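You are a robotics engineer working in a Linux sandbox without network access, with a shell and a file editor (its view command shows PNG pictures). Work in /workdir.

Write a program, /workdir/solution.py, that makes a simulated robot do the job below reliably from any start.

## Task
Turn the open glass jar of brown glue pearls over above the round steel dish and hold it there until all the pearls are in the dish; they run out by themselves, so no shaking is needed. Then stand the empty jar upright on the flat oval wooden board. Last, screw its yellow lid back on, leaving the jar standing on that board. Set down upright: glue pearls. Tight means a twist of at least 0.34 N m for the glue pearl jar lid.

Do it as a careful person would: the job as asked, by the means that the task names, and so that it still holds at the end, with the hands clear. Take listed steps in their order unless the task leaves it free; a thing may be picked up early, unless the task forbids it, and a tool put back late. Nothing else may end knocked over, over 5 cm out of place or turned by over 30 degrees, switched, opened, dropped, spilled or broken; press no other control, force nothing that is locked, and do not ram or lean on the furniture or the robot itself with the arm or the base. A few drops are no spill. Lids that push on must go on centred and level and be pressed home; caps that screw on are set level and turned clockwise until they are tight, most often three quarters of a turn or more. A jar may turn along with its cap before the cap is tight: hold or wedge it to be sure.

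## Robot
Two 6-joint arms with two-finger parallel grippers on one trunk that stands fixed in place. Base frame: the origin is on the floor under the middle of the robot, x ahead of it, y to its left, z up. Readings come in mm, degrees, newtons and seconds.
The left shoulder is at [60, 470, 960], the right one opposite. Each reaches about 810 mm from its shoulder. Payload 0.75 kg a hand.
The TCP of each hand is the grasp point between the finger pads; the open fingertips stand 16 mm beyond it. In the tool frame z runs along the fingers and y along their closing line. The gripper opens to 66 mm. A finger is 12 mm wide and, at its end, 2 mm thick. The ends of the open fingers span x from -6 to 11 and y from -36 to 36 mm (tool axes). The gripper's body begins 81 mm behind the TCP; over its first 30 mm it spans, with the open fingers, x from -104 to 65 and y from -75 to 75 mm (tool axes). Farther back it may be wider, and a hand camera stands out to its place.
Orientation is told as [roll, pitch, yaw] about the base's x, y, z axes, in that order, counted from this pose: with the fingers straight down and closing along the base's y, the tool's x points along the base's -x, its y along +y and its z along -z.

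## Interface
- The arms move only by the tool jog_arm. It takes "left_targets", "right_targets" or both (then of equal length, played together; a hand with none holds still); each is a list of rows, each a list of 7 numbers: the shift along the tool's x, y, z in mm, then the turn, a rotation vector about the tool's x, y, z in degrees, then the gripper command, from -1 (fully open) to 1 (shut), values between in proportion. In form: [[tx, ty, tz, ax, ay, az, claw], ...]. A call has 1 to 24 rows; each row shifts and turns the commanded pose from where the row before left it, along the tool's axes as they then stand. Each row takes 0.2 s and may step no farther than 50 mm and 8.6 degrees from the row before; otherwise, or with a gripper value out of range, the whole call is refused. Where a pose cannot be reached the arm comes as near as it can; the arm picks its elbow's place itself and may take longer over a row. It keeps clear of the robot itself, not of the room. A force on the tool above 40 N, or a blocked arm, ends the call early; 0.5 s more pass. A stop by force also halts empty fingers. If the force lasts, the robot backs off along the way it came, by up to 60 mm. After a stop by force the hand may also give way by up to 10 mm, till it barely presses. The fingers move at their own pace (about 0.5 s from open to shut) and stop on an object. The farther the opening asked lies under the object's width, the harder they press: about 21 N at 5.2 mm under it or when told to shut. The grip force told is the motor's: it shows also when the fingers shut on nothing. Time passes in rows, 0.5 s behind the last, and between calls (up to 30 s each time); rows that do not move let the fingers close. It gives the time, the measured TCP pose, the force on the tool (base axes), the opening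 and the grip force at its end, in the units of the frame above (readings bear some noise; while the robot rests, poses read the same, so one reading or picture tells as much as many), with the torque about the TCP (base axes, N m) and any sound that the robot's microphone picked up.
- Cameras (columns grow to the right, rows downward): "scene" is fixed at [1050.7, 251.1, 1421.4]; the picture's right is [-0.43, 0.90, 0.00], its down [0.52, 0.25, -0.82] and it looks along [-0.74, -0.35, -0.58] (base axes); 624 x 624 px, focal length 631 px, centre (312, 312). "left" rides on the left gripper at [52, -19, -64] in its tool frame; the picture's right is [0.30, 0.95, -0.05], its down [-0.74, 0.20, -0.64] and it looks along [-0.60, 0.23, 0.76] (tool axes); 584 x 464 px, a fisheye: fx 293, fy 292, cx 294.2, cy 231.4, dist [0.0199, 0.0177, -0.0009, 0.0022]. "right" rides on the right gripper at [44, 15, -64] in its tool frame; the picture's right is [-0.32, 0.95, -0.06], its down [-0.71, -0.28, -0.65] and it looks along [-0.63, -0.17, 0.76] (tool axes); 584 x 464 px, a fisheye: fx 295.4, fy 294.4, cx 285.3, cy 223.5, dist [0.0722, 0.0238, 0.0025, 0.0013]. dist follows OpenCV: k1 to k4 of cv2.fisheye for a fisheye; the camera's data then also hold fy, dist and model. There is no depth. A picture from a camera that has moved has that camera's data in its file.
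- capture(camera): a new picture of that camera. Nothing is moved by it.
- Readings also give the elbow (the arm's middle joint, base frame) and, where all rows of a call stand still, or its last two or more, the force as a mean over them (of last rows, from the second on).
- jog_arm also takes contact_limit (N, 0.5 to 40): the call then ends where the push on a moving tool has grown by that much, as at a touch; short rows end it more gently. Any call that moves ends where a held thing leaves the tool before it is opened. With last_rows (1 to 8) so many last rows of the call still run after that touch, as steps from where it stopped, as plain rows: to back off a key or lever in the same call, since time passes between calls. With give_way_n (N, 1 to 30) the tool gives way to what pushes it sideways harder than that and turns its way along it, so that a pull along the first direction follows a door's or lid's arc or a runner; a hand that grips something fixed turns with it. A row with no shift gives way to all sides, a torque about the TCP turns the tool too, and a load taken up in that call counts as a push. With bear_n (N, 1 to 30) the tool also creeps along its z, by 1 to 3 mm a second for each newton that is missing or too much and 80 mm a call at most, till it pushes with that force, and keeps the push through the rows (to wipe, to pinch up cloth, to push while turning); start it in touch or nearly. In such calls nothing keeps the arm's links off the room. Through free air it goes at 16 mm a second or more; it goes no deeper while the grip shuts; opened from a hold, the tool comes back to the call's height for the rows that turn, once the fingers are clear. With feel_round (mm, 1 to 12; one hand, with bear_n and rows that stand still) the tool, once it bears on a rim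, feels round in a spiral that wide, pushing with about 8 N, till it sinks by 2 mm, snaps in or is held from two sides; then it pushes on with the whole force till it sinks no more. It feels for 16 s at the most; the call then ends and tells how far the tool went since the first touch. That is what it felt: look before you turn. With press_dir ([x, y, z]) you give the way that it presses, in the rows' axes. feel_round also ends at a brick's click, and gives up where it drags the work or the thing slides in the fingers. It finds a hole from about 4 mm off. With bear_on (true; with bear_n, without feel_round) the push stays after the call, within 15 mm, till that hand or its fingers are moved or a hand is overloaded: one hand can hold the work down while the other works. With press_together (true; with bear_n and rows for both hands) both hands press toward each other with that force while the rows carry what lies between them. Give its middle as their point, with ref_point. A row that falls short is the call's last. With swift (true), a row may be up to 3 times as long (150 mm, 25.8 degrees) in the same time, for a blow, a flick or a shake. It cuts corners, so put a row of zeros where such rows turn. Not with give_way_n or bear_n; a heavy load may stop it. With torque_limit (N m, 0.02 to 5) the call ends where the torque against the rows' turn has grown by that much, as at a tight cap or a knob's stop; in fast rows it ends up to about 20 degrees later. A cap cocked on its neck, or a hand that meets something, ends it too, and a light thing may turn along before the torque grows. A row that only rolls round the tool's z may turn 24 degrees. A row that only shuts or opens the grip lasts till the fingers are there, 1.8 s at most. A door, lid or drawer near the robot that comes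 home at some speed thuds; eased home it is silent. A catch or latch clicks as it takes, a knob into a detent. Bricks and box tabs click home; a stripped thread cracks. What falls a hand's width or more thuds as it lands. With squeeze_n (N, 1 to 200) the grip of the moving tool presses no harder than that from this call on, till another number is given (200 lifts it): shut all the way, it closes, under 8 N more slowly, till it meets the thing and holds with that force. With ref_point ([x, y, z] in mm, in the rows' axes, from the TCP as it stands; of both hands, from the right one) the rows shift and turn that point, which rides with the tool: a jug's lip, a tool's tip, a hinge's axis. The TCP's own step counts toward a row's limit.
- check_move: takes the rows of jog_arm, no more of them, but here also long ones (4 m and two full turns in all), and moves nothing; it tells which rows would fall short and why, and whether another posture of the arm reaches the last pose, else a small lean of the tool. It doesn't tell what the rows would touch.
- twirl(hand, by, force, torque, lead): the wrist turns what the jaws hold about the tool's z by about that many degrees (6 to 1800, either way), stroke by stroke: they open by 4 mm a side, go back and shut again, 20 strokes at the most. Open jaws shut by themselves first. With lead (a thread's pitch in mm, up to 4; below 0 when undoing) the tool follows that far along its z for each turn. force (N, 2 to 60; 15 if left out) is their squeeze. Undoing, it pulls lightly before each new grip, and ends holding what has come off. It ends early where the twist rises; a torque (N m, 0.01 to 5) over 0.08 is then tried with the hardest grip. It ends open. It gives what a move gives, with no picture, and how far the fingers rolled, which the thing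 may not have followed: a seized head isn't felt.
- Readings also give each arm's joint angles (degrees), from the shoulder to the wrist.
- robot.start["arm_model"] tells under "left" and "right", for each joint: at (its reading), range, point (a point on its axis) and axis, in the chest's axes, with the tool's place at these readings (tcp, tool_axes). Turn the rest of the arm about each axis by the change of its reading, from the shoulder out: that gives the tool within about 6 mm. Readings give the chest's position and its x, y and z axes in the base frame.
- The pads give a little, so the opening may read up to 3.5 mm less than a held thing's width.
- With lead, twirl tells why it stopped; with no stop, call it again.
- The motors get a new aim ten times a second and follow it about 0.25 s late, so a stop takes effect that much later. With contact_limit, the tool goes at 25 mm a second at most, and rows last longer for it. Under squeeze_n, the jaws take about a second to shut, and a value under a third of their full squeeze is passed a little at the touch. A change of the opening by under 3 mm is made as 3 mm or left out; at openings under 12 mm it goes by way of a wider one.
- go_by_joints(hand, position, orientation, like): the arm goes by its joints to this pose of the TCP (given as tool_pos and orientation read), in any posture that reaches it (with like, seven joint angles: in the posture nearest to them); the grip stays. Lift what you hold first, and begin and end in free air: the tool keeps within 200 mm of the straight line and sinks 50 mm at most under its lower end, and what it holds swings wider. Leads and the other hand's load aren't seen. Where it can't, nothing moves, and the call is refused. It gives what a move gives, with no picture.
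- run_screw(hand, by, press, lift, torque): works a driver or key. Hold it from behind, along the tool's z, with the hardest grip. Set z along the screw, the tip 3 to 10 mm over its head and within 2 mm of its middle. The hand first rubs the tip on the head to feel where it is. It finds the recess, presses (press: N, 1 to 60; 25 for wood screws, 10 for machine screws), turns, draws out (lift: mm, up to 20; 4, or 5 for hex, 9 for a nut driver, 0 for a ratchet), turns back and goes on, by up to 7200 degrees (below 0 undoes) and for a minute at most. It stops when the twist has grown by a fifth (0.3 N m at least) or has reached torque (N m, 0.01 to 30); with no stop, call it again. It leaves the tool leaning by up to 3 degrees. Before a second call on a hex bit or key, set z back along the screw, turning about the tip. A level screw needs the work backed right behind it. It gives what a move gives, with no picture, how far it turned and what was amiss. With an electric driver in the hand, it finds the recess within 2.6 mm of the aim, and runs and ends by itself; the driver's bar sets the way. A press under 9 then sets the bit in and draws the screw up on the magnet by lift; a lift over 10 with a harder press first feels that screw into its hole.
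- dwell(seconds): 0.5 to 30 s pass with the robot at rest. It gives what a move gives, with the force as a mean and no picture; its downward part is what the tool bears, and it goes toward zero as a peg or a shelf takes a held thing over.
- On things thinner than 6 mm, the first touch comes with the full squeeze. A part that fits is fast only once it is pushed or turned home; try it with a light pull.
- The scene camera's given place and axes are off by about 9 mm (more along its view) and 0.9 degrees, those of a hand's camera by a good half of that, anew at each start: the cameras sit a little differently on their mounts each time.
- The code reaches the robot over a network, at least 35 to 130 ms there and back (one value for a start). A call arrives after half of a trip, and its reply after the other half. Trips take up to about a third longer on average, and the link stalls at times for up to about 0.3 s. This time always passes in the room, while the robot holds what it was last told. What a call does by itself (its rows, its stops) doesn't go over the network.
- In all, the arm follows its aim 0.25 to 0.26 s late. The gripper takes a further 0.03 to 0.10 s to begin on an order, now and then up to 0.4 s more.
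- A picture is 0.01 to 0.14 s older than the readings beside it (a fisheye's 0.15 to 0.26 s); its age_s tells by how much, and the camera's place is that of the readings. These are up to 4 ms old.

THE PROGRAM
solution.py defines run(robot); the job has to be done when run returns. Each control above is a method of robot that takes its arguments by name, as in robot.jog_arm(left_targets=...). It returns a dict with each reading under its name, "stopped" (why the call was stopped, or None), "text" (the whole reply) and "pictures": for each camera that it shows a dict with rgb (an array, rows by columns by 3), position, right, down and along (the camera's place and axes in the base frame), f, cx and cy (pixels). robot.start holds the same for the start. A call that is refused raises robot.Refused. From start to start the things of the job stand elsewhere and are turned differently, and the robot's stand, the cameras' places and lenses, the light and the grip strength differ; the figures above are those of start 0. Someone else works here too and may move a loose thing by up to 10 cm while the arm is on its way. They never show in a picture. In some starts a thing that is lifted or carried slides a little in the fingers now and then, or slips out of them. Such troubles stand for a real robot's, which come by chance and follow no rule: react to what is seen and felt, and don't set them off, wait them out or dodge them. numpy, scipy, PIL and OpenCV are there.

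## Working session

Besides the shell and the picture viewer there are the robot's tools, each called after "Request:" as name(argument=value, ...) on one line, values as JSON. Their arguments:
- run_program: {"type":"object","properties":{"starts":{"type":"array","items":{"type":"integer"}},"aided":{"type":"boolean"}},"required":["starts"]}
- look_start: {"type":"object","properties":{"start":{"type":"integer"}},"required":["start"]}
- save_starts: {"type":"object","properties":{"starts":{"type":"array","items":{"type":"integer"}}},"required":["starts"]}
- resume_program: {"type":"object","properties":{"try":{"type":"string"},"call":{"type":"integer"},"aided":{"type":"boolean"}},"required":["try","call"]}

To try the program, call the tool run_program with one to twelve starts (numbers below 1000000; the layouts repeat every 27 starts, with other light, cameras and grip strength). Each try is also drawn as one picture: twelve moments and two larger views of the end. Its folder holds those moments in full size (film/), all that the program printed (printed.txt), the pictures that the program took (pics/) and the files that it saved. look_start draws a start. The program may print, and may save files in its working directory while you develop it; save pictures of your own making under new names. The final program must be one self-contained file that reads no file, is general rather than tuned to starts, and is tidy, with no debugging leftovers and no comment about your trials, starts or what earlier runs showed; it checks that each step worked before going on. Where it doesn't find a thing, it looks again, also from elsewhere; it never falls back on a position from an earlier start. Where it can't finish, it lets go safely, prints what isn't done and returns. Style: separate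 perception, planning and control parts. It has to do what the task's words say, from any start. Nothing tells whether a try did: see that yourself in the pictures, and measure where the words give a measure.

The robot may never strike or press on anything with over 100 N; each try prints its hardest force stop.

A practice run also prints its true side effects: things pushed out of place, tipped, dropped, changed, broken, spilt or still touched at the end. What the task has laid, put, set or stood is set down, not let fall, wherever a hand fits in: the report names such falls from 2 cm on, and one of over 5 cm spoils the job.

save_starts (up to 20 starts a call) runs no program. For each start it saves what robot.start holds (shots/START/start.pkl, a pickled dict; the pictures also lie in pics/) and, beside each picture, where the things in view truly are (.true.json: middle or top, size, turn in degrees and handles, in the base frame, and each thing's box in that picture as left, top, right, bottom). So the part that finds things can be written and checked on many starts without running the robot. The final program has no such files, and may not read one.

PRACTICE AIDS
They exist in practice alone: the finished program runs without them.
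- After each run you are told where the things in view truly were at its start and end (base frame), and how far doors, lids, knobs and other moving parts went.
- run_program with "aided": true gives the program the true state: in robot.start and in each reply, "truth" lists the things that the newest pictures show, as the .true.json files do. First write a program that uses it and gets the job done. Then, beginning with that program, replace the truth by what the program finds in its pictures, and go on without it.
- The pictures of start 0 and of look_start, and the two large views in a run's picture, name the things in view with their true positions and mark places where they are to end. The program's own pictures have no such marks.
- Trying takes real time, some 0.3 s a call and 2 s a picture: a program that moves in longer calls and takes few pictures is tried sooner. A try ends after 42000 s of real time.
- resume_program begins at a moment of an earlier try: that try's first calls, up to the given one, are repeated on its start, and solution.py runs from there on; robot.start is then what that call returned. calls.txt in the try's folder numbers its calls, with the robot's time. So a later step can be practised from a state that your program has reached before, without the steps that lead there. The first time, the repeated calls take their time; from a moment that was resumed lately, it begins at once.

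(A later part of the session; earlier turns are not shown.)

```bash
cd /workdir/dev; python3 sm.py 032
```

```text
032_14 |F |TJ 0/23 <row 6 (right hand): LEFT[18]> |recover |F |TJ 0/22 |P 0/23 |SJ 2/26 1/28 |H p80/40 |TL -1/79 |SL -3/79 ......|S |C mem 294 cpu 43 tw 28 [0.27, 0.5, 0.64, 1.0]
032_17 |F |TJ -0/22 |P -0/22 |SJ 0/24 |H p90/70 |TL -1/90 |SL -1/90 ......|S |C mem 297 cpu 32 tw 27 [0.08, 0.27, 0.6, 0.66]
032_18 |F |TJ -0/22 |P 0/23 |SJ -1/24 |H p90/70 |TL -2/90 |SL -1/89 .................|S |C mem 297 cpu 36 tw 28 [0.2, 0.43, 0.71, 0.8]
032_19 |F |TJ -1/22 |P -1/22 |SJ -1/24 |H p80/40 |TL -2/80 |SL -2/80 ..........|S |C mem 284 cpu 39 tw 29 [0.48, 0.56, 1.0, 1.11]
032_20 |F |TJ -1/22 |P -2/22 |SJ -1/23 |H p70/40 |TL -2/69 |SL -2/69 ......|S |C mem 300 cpu 33 tw 29 [0.29, 0.47, 1.21, 1.15]
032_21 |F |TJ -0/22 <row 6 (left hand): LEFT[20]> |recover |F |TJ -1/22 |P -1/22 |SJ -1/23 |H p60/40 |TL -1/60 |SL -2/60 ...................|S |C mem 302 cpu 45 tw 30 [0.27, 0.58, 0.89, 0.93]
032_22 |F |TJ 0/24 <row 6 (right hand): LEFT[20]> |recover |F |TJ -0/22 |P <row 18 (right hand): LEFT[54]> |recover |F <not found: jar[84]> |recover |F <not found: jar[113]> |recover |F <not found: jar[142]> |recover |F <not found: jar[171]> |recover |F <not found: jar[200]> |recover |F <not found: jar[229]> |recover |recover <Not done: pearls in the dish, jar on the board, lid screwed [243]> mem 270 cpu 145 tw 0 []
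032_23 |F |TJ -1/23 |P -2/23 |SJ -2/26 |H p65/40 |TL -2/63 |SL -2/63 ........|S |C mem 297 cpu 41 tw 46 [0.74, 0.95, 1.01, 0.91]
032_24 |F |TJ -1/22 |P -1/22 |SJ -1/23 |H p60/40 |TL -1/60 |SL -1/60 ........|S |C mem 294 cpu 34 tw 29 [0.16, 0.24, 0.69, 0.85]
032_25 |F |TJ -1/21 |P -1/22 |SJ -1/23 |H p90/70 |TL -0/90 |SL -1/89 .......|S |C mem 292 cpu 33 tw 28 [0.27, 0.5, 0.69, 1.24]
032_26 |F |TJ 1/22 |P 1/22 |SJ 1/23 |H p90/70 |TL -2/89 |SL -2/89 .........|S |C mem 283 cpu 34 tw 28 [0.28, 0.48, 0.69, 1.09]
032_27 |F |TJ -1/23 |P -1/23 |SJ -1/24 |H p50/40 |TL -1/50 |SL -2/50 ........|S |C mem 291 cpu 34 tw 30 [0.13, 0.55, 0.82, 0.9]
```

```bash
cd /workdir/dev; sed -n '/= take_jar/,$p' ../runs/032_start22/dbg.txt | head -48 | cut -c1-170; sed -n '/= hold_jar/,$p' ../runs/032_start23/dbg.txt | grep -E "twist|shut|open|lower" | cut -c1-150 | awk 'NR<5||NR>36'
```

```text
[7] ===== take_jar
[11]   r#5 jar ok v1.00 s0.97 q0.97 top [333.   21.4 804.4] n [1.6 0.5] -> [334.5  21.4 804.8] err [ 0.5 -0.6 -3.2]
[12] settle r t32 2.22 [357.1 -17.9 909. ] F [3 0 5] w [66.1, 66.1] jar[334, 22, 857]y-48t0 lid[424, 293, 815]y-29t0
[13]   r#6 jar ok v1.00 s1.00 q1.00 top [333.5  20.9 805. ] n [-1.4  0.4] -> [333.5  21.  805.3] err [-0.5 -1.  -2.7]
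[16] settle r t36 0.98 [336.8  14.8 897. ] F [ 0  2 -8] w [66.1, 66.1] jar[334, 22, 857]y-48t0 lid[424, 293, 815]y-29t0
[17]   r#7 jar ok v1.00 s0.93 q0.93 top [333.6  20.8 805.7] n [-0.6  0.3] -> [333.4  20.9 805.5] err [-0.6 -1.1 -2.5]
[18] shut r t37  [337.5  14.9 897.7] F [ 9  9 -3] w [66.1, 53.5] jar[334, 22, 857]y-48t0 lid[424, 293, 815]y-29t0
[19]   r#8 load jar ok w53.5 slid0.2 [ 4.  -0.7  6.3] pitch 23.5 roll -0.7 tilt 0.7 jar[334, 22, 857]y-48t0
[20] STOP stopped in row 6 (right hand): the held thing left the tool; the commanded pose is now the measured one {}
[20] PRINT Trouble: stopped in row 6 (right hand): the held thing left the tool; the commanded pose is now the measured one
[20] ===== recover
[22] open l t43  [ 308.5  270.5 1065.3] F [ 2 -1  2] w [66.1, 0.0] jar[334, 21, 857]y-45t0 lid[424, 293, 815]y-29t0
[25] open r t49  [338.9  15.2 944.4] F [-4 -4 -1] w [66.1, 66.1] jar[334, 21, 857]y-45t0 lid[424, 293, 815]y-29t0
[27] ===== find_things
[34]   s#11 jar ok v1.00 s0.93 q0.75 top [337.8  15.5 812.6] n [-2.4 -0.1] -> [332.9  20.3 805.5] err [-1.1 -0.7 -2.5]
[34]   l#12 jar ok v0.34 s0.93 q0.77 top [334.1  13.  795.1] n [ 7.4 -5.1] -> [333.7  19.9 805.8] err [-0.3 -1.1 -2.2]
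[34] discover jar True 0 jar[334, 21, 857]y-45t0
[34] ===== take_jar
[38]   r#14 jar ok v1.00 s0.96 q0.96 top [333.4  20.5 805.8] n [1.6 0.5] -> [334.1  20.  806.1] err [ 0.1 -1.  -1.9]
[39] settle r t74 2.29 [355.9 -19.3 909.2] F [ 2 -1  5] w [66.1, 66.1] jar[334, 21, 857]y-45t0 lid[424, 293, 815]y-29t0
[40]   r#15 jar ok v1.00 s0.99 q0.99 top [333.2  20.1 805.5] n [-1.   0.2] -> [333.6  20.  806.2] err [-0.4 -1.  -1.8]
[47] settle r t81 0.96 [337.6  14.8 899.3] F [-2 -3  4] w [66.1, 66.1] jar[334, 21, 857]y-45t0 lid[424, 293, 815]y-29t0
[48]   r#16 jar ok v1.00 s0.93 q0.93 top [333.6  20.  806.3] n [-0.7  0.4] -> [333.6  19.9 806.3] err [-0.4 -1.1 -1.7]
[49] shut r t83  [337.1  14.9 899.1] F [2 1 4] w [66.1, 53.2] jar[334, 22, 857]y-45t0 lid[424, 293, 815]y-29t0
[50]   r#17 load jar ok w53.2 slid-0.1 [ 3.9 -0.1  5.4] pitch 22.1 roll 0.0 tilt 0.7 jar[334, 22, 857]y-45t0
[52]   r#18 load jar ok w53.2 slid0.4 [ 3.6 -0.2  5.7] pitch 22.7 roll 0.3 tilt 1.1 jar[334, 21, 894]y-45t1
[52] ===== pour
[53]   s#19 dish ok v0.62 s0.96 q0.96 top [ 329.  -140.2  796.5] n [0.9 1.2] -> [ 335.  -142.8  806.2] err [-2.  -2.8 -1.8]
[54] STOP stopped in row 18 (right hand): the held thing left the tool; the commanded pose is now the measured one {}
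[54] PRINT Trouble: stopped in row 18 (right hand): the held thing left the tool; the commanded pose is now the measured one
[54] ===== recover
[56] open l t94  [ 310.4  270.7 1070.2] F [ 1 -1  1] w [66.1, 0.0] jar[333, -161, 861]y-67t0 lid[424, 293, 815]y-29t0
[59] open r t99  [ 334.2 -150.1  975.2] F [1 1 1] w [66.1, 65.8] jar[333, -161, 861]y-67t0 lid[424, 293, 815]y-29t0
[62] ===== find_things
[69] discover jar False 0 jar[333, -161, 861]y-67t0
[74] discover jar False 0 jar[333, -161, 861]y-67t0
[79]   l#29 jar REJ v1.00 s0.58 q0.50 top [ 559.3 -217.1  798.8] n [-11.8  18.2] -> [ 576.5 -243.6  806.3] err [243.5 -82.6  -5.7]
[79] discover jar False 0 jar[333, -161, 861]y-67t0
[84] discover jar False 0 jar[333, -161, 861]y-67t0
[84] PRINT Trouble: not found: jar
[84] ===== recover
[86] open l t160  [ 270.   146.3 1060.2] F [-7 13 -7] w [66.1, 65.8] jar[333, -161, 861]y-67t0 lid[424, 293, 815]y-29t0
[89] open r t165  [ 269.  -145.8 1061.7] F [ -7 -12  -8] w [66.1, 65.8] jar[333, -161, 861]y-67t0 lid[424, 293, 815]y-29t0
[91] ===== find_things
[98] discover jar False 0 jar[333, -161, 861]y-67t0
[103]   l#37 jar REJ v0.64 s0.67 q0.56 top [550.  217.9 794.7] n [11.3 -0.3] -> [533.6 218.3 806.3] err [200.6 379.3  -5.7]
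[103] discover jar False 0 jar[333, -161, 861]y-67t0
[108]   l#37 jar REJ v0.64 s0.67 q0.56 top [550.  217.8 794.7] n [11.3 -0.3] -> [533.6 218.3 806.3] err [200.6 379.3  -5.7]
[73] lower r t121 18.43 [497.2  88.3 915.8] F [-13 -11   6] w [66.0, 65.8] jar[496, 88, 872]y-9t0 lid[441, 229, 809]y-38t0
[79] shut r t126  [497.6  88.2 901.6] F [-2 -3  6] w [66.0, 64.5] jar[497, 89, 872]y-9t0 lid[441, 229, 809]y-38t0
[86] shut l t136  [443.4 231.8 821.2] F [ 4 -4  8] w [60.1, 64.2] jar[497, 89, 872]y-9t0 lid[441, 230, 809]y-38t0
[122] twist l t165 -0.2 [499.3  91.5 930.9] F [ 15 -17   5] w [60.1, 62.1] jar[497, 89, 872]y-9t0 lid[497, 89, 920]y-49t0
[172] open r t219  [497.7  88.2 903.8] F [-5 -4  6] w [66.0, 66.0] jar[496, 88, 872]y-10t0 lid[496, 88, 918]y122t0
[173] shut r t220  [497.9  88.2 904.1] F [-6 -5  7] w [66.0, 64.7] jar[496, 88, 872]y-10t0 lid[496, 88, 918]y122t0
[178] shut l t226  [499.7  89.6 930.9] F [-16  17   0] w [59.3, 64.5] jar[497, 88, 872]y-10t0 lid[497, 88, 918]y122t0
[179] twist l t227 -0.03 [499.9  89.4 930.9] F [ 17 -19   1] w [59.3, 64.2] jar[497, 88, 872]y-11t0 lid[497, 88, 918]y112t0
[180] twist l t228 -0.06 [499.7  89.4 930.7] F [ 18 -19   3] w [59.3, 64.2] jar[497, 88, 872]y-11t0 lid[497, 88, 918]y102t0
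[181] twist l t229 -0.07 [499.6  89.2 930.7] F [ 19 -18   2] w [59.3, 64.2] jar[497, 88, 872]y-11t0 lid[497, 88, 918]y92t0
[182] twist l t230 -0.16 [499.4  89.1 930.5] F [ 19 -18   1] w [59.3, 64.2] jar[497, 88, 872]y-11t0 lid[497, 88, 918]y82t0
[183] open l t231  [498.2  89.3 929.3] F [ 18 -17   0] w [66.0, 64.2] jar[497, 88, 872]y-11t0 lid[497, 88, 918]y82t0
[188] shut l t236  [500.7  89.6 932.2] F [-15  16   0] w [59.5, 64.0] jar[497, 88, 872]y-11t0 lid[497, 88, 918]y81t0
[189] twist l t237 0.07 [500.8  89.  932.1] F [ 15 -18   3] w [59.5, 64.0] jar[497, 88, 872]y-11t0 lid[497, 88, 918]y72t0
[190] twist l t238 0.17 [501.   89.  931.9] F [ 16 -18   3] w [59.5, 63.2] jar[497, 88, 872]y-12t0 lid[497, 88, 918]y62t0
[191] twist l t240 0.28 [500.7  89.9 931.9] F [ 17 -17   3] w [59.5, 61.9] jar[497, 89, 872]y-15t0 lid[497, 89, 917]y52t0
[192] twist l t241 0.46 [500.9  90.2 932.1] F [ 11 -11   1] w [59.5, 60.8] jar[497, 89, 873]y-17t1 lid[497, 90, 918]y43t1
[193] open l t242  [501.2  89.9 930.9] F [ 8 -6 -3] w [66.0, 60.6] jar[497, 89, 872]y-16t0 lid[497, 89, 917]y43t0
[194] open r t243  [497.6  88.6 904.5] F [3 0 4] w [66.0, 66.0] jar[496, 89, 872]y-16t0 lid[496, 89, 917]y44t0
[195] shut r t244  [497.7  88.6 904.4] F [-5 -4  6] w [66.0, 64.2] jar[496, 89, 872]y-16t0 lid[496, 89, 917]y44t0
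[201] shut l t251  [499.4  90.5 930.8] F [ 20 -21   0] w [59.3, 64.2] jar[496, 89, 872]y-16t0 lid[496, 89, 917]y44t0
[202] twist l t252 1.2 [500.4  91.8 930.9] F [ 19 -23   0] w [59.3, 64.0] jar[496, 90, 873]y-16t1 lid[496, 90, 918]y43t1
[203] open l t253  [499.9  91.8 930.2] F [ 6 -7 -5] w [66.0, 63.2] jar[496, 91, 872]y-18t0 lid[496, 91, 917]y41t0
[204] open r t254  [497.   89.7 905. ] F [2 0 4] w [66.0, 66.0] jar[496, 91, 872]y-18t0 lid[496, 91, 917]y42t0
[205] shut r t255  [497.   89.2 906.2] F [0 2 5] w [66.0, 62.7] jar[496, 91, 872]y-20t0 lid[496, 91, 917]y40t0
[212] shut l t262  [498.8  91.8 931.2] F [-2  3 -5] w [59.8, 62.7] jar[496, 91, 872]y-20t0 lid[496, 91, 917]y40t0
[213] twist l t264 0.63 [500.   93.3 931.2] F [ 17 -20   1] w [59.5, 61.1] jar[495, 92, 872]y-25t0 lid[496, 92, 917]y35t0
[214] open l t265  [499.8  92.8 931.6] F [ 19 -21   0] w [66.0, 61.1] jar[495, 92, 872]y-25t0 lid[495, 92, 917]y35t0
[215] open r t266  [496.6  89.4 904.9] F [1 1 4] w [66.0, 66.0] jar[495, 92, 872]y-25t0 lid[495, 92, 917]y35t0
[216] shut r t267  [496.6  89.2 904.5] F [-2  0  5] w [66.0, 64.0] jar[495, 92, 872]y-25t0 lid[495, 92, 917]y35t0
[223] shut l t274  [499.1  93.1 932.2] F [-5  6 -3] w [60.1, 63.7] jar[495, 92, 872]y-25t0 lid[495, 92, 917]y35t0
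[224] twist l t275 0.88 [499.   94.3 932.7] F [ 16 -19   3] w [60.1, 62.7] jar[494, 93, 873]y-31t1 lid[494, 94, 918]y29t1
[225] open l t276  [499.8  93.8 932.9] F [ 16 -16   1] w [66.0, 62.4] jar[494, 93, 873]y-31t1 lid[494, 94, 918]y29t1
[226] open r t277  [495.4  90.  903.9] F [-5 -4  6] w [66.0, 66.0] jar[494, 93, 872]y-31t0 lid[494, 93, 917]y29t0
[227] shut r t279  [496.   90.3 904.7] F [8 9 4] w [66.0, 64.2] jar[494, 93, 872]y-30t0 lid[494, 93, 917]y30t0
[232] shut l t284  [497.2  94.  930.1] F [ 0 -2  0] w [59.8, 64.0] jar[494, 93, 872]y-30t0 lid[494, 93, 917]y30t0
[233] twist l t286 0.38 [498.3  93.8 930.1] F [ 15 -17   2] w [59.8, 61.6] jar[494, 93, 873]y-39t1 lid[494, 93, 918]y21t1
[234] twist l t287 0.61 [498.9  93.9 930.3] F [ 16 -18   3] w [59.8, 59.3] jar[494, 93, 873]y-48t1 lid[495, 93, 918]y12t1
[235] open l t289  [498.4  93.8 927.6] F [ 18 -18  -1] w [66.0, 59.0] jar[494, 93, 873]y-48t1 lid[494, 93, 918]y12t1
[236] open r t290  [496.   89.7 904.7] F [-6 -5  6] w [66.0, 66.0] jar[494, 92, 872]y-48t0 lid[494, 92, 917]y12t0
[237] shut r t291  [496.4  90.3 906.1] F [5 6 5] w [66.0, 62.4] jar[495, 93, 872]y-49t0 lid[495, 93, 917]y11t0
[242] shut l t297  [500.5  92.8 931.5] F [-1  0  3] w [60.1, 62.1] jar[496, 92, 872]y-49t0 lid[496, 92, 917]y11t0
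[243] twist l t298 0.59 [500.   95.1 931.2] F [ 17 -19   2] w [60.1, 59.8] jar[495, 94, 872]y-56t0 lid[495, 94, 917]y4t1
[244] twist l t299 1.02 [502.2  93.6 931. ] F [ 19 -19   1] w [59.3, 59.8] jar[494, 94, 873]y-57t0 lid[494, 94, 917]y2t1
[245] open l t300  [500.6  93.1 930.8] F [ 14 -11  -3] w [66.0, 59.8] jar[495, 94, 872]y-57t0 lid[495, 94, 917]y3t0
[246] open r t302  [496.3  89.3 902.9] F [-3 -2  5] w [66.0, 66.0] jar[494, 94, 872]y-57t0 lid[494, 94, 917]y3t0
[247] shut r t303  [496.5  89.4 903.2] F [-12  -9   8] w [66.0, 64.7] jar[494, 94, 872]y-57t0 lid[494, 94, 917]y3t0
[252] shut l t309  [498.5  94.3 930.5] F [-18  18  -1] w [59.5, 64.5] jar[494, 94, 872]y-56t0 lid[495, 94, 917]y3t0
[253] twist l t310 0.48 [498.6  95.6 930.5] F [ 16 -18   3] w [59.5, 62.1] jar[494, 95, 873]y-65t1 lid[494, 95, 918]y-5t1
[254] twist l t312 0.56 [498.5  93.8 930.6] F [ 15 -18   2] w [59.5, 60.1] jar[494, 94, 872]y-74t0 lid[494, 94, 917]y-15t1
[255] twist l t313 0.74 [498.5  95.4 930.3] F [ 16 -16   2] w [59.5, 59.0] jar[494, 95, 873]y-82t1 lid[494, 96, 918]y-23t1
[256] open l t314  [498.6  95.6 930.2] F [ 12 -10  -1] w [66.0, 59.0] jar[493, 95, 872]y-82t0 lid[493, 95, 917]y-22t0
[257] open r t315  [495.8  90.  904.5] F [3 3 3] w [66.0, 66.0] jar[493, 95, 872]y-82t0 lid[493, 95, 917]y-22t0
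[258] shut r t316  [495.5  89.7 904.1] F [-6 -3  8] w [66.0, 64.2] jar[494, 95, 872]y-82t0 lid[494, 95, 917]y-22t0
[266] shut l t325  [497.5  95.4 930.9] F [ 13 -13  -1] w [59.5, 64.0] jar[494, 95, 872]y-82t0 lid[494, 95, 917]y-22t0
[267] twist l t326 0.97 [497.9  97.8 931.4] F [ 16 -19   1] w [59.5, 61.9] jar[493, 96, 873]y-88t1 lid[494, 97, 918]y-29t2
[268] open l t327  [497.7  97.4 931.4] F [ 13 -11  -1] w [66.0, 61.1] jar[493, 96, 873]y-88t1 lid[494, 96, 918]y-28t1
[269] open r t328  [496.   90.4 905.6] F [2 2 4] w [66.0, 66.0] jar[493, 95, 872]y-88t0 lid[493, 95, 917]y-28t0
[270] shut r t329  [496.1  90.4 905.6] F [-5 -2  6] w [66.0, 63.4] jar[494, 95, 872]y-88t0 lid[494, 95, 917]y-28t0
[275] shut l t335  [498.1  95.4 930.1] F [ 0 -1  7] w [59.0, 63.4] jar[494, 95, 872]y-88t0 lid[494, 95, 917]y-28t0
[276] twist l t336 0.69 [498.1  96.4 929.5] F [ 14 -18   4] w [59.0, 62.4] jar[493, 96, 872]y-94t0 lid[493, 96, 917]y-34t0
[277] open l t337  [498.9  95.8 930. ] F [ 15 -16   2] w [66.0, 61.9] jar[493, 96, 872]y-94t0 lid[493, 96, 917]y-34t0
[278] open r t338  [495.3  90.3 904.7] F [1 2 4] w [66.0, 66.0] jar[493, 95, 872]y-94t0 lid[493, 95, 917]y-34t0
[279] shut r t339  [495.8  90.4 906.4] F [-6 -4  7] w [66.0, 63.2] jar[494, 95, 872]y-93t0 lid[494, 95, 917]y-33t0
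[285] shut l t346  [497.6  96.1 931.9] F [-3  2 -4] w [59.3, 62.9] jar[494, 95, 872]y-92t0 lid[494, 95, 917]y-33t0
[286] twist l t347 0.28 [497.6  96.1 931.7] F [ 16 -20   1] w [59.3, 60.3] jar[493, 96, 872]y-101t0 lid[493, 96, 917]y-41t0
[287] twist l t348 1.07 [498.1  94.3 931.7] F [ 16 -19   0] w [59.0, 59.3] jar[493, 93, 873]y-106t1 lid[493, 94, 918]y-47t1
[288] open l t349  [498.1  94.3 931.6] F [ 12 -13  -2] w [66.0, 59.3] jar[493, 93, 872]y-106t0 lid[493, 93, 917]y-46t0
[289] open r t350  [495.7  90.6 905.4] F [2 2 4] w [66.0, 66.0] jar[493, 93, 872]y-106t0 lid[493, 93, 917]y-46t0
[290] shut r t351  [495.7  90.5 905.7] F [4 5 6] w [66.0, 62.7] jar[494, 93, 872]y-106t0 lid[494, 93, 917]y-46t0
[295] shut l t357  [497.5  93.4 929.9] F [-10  10   2] w [59.8, 62.4] jar[494, 93, 872]y-106t0 lid[494, 93, 917]y-47t0
[296] twist l t359 0.74 [498.5  95.5 929.9] F [ 14 -18   3] w [59.8, 59.8] jar[495, 94, 873]y-114t1 lid[495, 95, 918]y-54t1
[297] open l t360  [499.1  94.4 929.5] F [ 16 -17   1] w [66.0, 59.8] jar[495, 94, 873]y-114t1 lid[495, 95, 918]y-54t1
[298] open r t361  [496.2  89.4 903.5] F [2 2 4] w [66.0, 66.0] jar[494, 94, 872]y-114t0 lid[494, 94, 917]y-54t0
[299] shut r t362  [496.6  89.6 904.8] F [-6 -2  6] w [66.0, 62.9] jar[495, 94, 872]y-114t0 lid[495, 94, 917]y-54t0
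[304] shut l t368  [498.3  94.2 930.1] F [-2  0  0] w [59.0, 62.9] jar[495, 94, 872]y-114t0 lid[495, 94, 917]y-54t0
[305] twist l t369 0.95 [498.8  95.9 930.3] F [ 15 -19   4] w [59.3, 61.6] jar[495, 95, 873]y-119t1 lid[495, 95, 918]y-59t1
[306] open l t370  [498.5  94.2 929.3] F [ 16 -18   0] w [66.0, 61.4] jar[494, 95, 872]y-119t0 lid[494, 95, 917]y-59t0
[307] open r t372  [496.1  89.7 903.2] F [3 4 3] w [66.0, 66.0] jar[494, 95, 872]y-119t0 lid[494, 95, 917]y-59t0
[308] shut r t373  [496.1  89.6 903.3] F [8 9 3] w [66.0, 65.0] jar[494, 95, 872]y-119t0 lid[494, 95, 917]y-59t0
[314] shut l t379  [498.9  95.2 931. ] F [ 14 -14   9] w [59.3, 64.7] jar[495, 95, 872]y-119t0 lid[495, 95, 917]y-59t0
[315] twist l t380 1.01 [500.   96.5 930.5] F [ 18 -20   2] w [59.0, 64.5] jar[494, 95, 872]y-121t0 lid[494, 96, 917]y-62t0
[316] open l t381  [498.7  96.2 928.8] F [ 10 -10  -3] w [66.0, 64.0] jar[494, 95, 872]y-121t0 lid[494, 95, 917]y-62t0
[326] shut l t391  [497.1  95.5 930.3] F [ 7 -8  8] w [59.8, 64.0] jar[494, 95, 872]y-121t0 lid[494, 95, 917]y-62t0
[327] twist l t392 0.91 [499.2  96.4 929.9] F [ 21 -22   1] w [59.0, 63.7] jar[493, 95, 873]y-122t1 lid[493, 96, 918]y-63t1
[328] open l t393  [498.4  97.4 927.9] F [ 18 -17   0] w [66.0, 63.7] jar[493, 95, 872]y-122t0 lid[494, 95, 917]y-62t0
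[329] shut l t394  [497.2  96.2 928.3] F [ 19 -20   1] w [58.8, 63.7] jar[493, 95, 872]y-122t0 lid[493, 95, 917]y-62t0
[331] open r t396  [495.1  90.2 903.6] F [-10  -7   7] w [58.8, 66.0] jar[493, 95, 872]y-122t0 lid[493, 95, 917]y-62t0
[334] open r t399  [494.4  89.8 910.8] F [ 17  15 -11] w [58.8, 66.0] jar[493, 95, 872]y-122t0 lid[493, 95, 917]y-63t0
[336] lower l t402 9.9 [498.   95.5 928.1] F [ 4 -8 15] w [59.0, 66.0] jar[494, 95, 872]y-122t0 lid[494, 95, 917]y-63t0
[338] open l t405  [498.   95.3 928.1] F [-3  2 -1] w [66.0, 66.0] jar[494, 95, 872]y-122t0 lid[494, 95, 917]y-63t0
```

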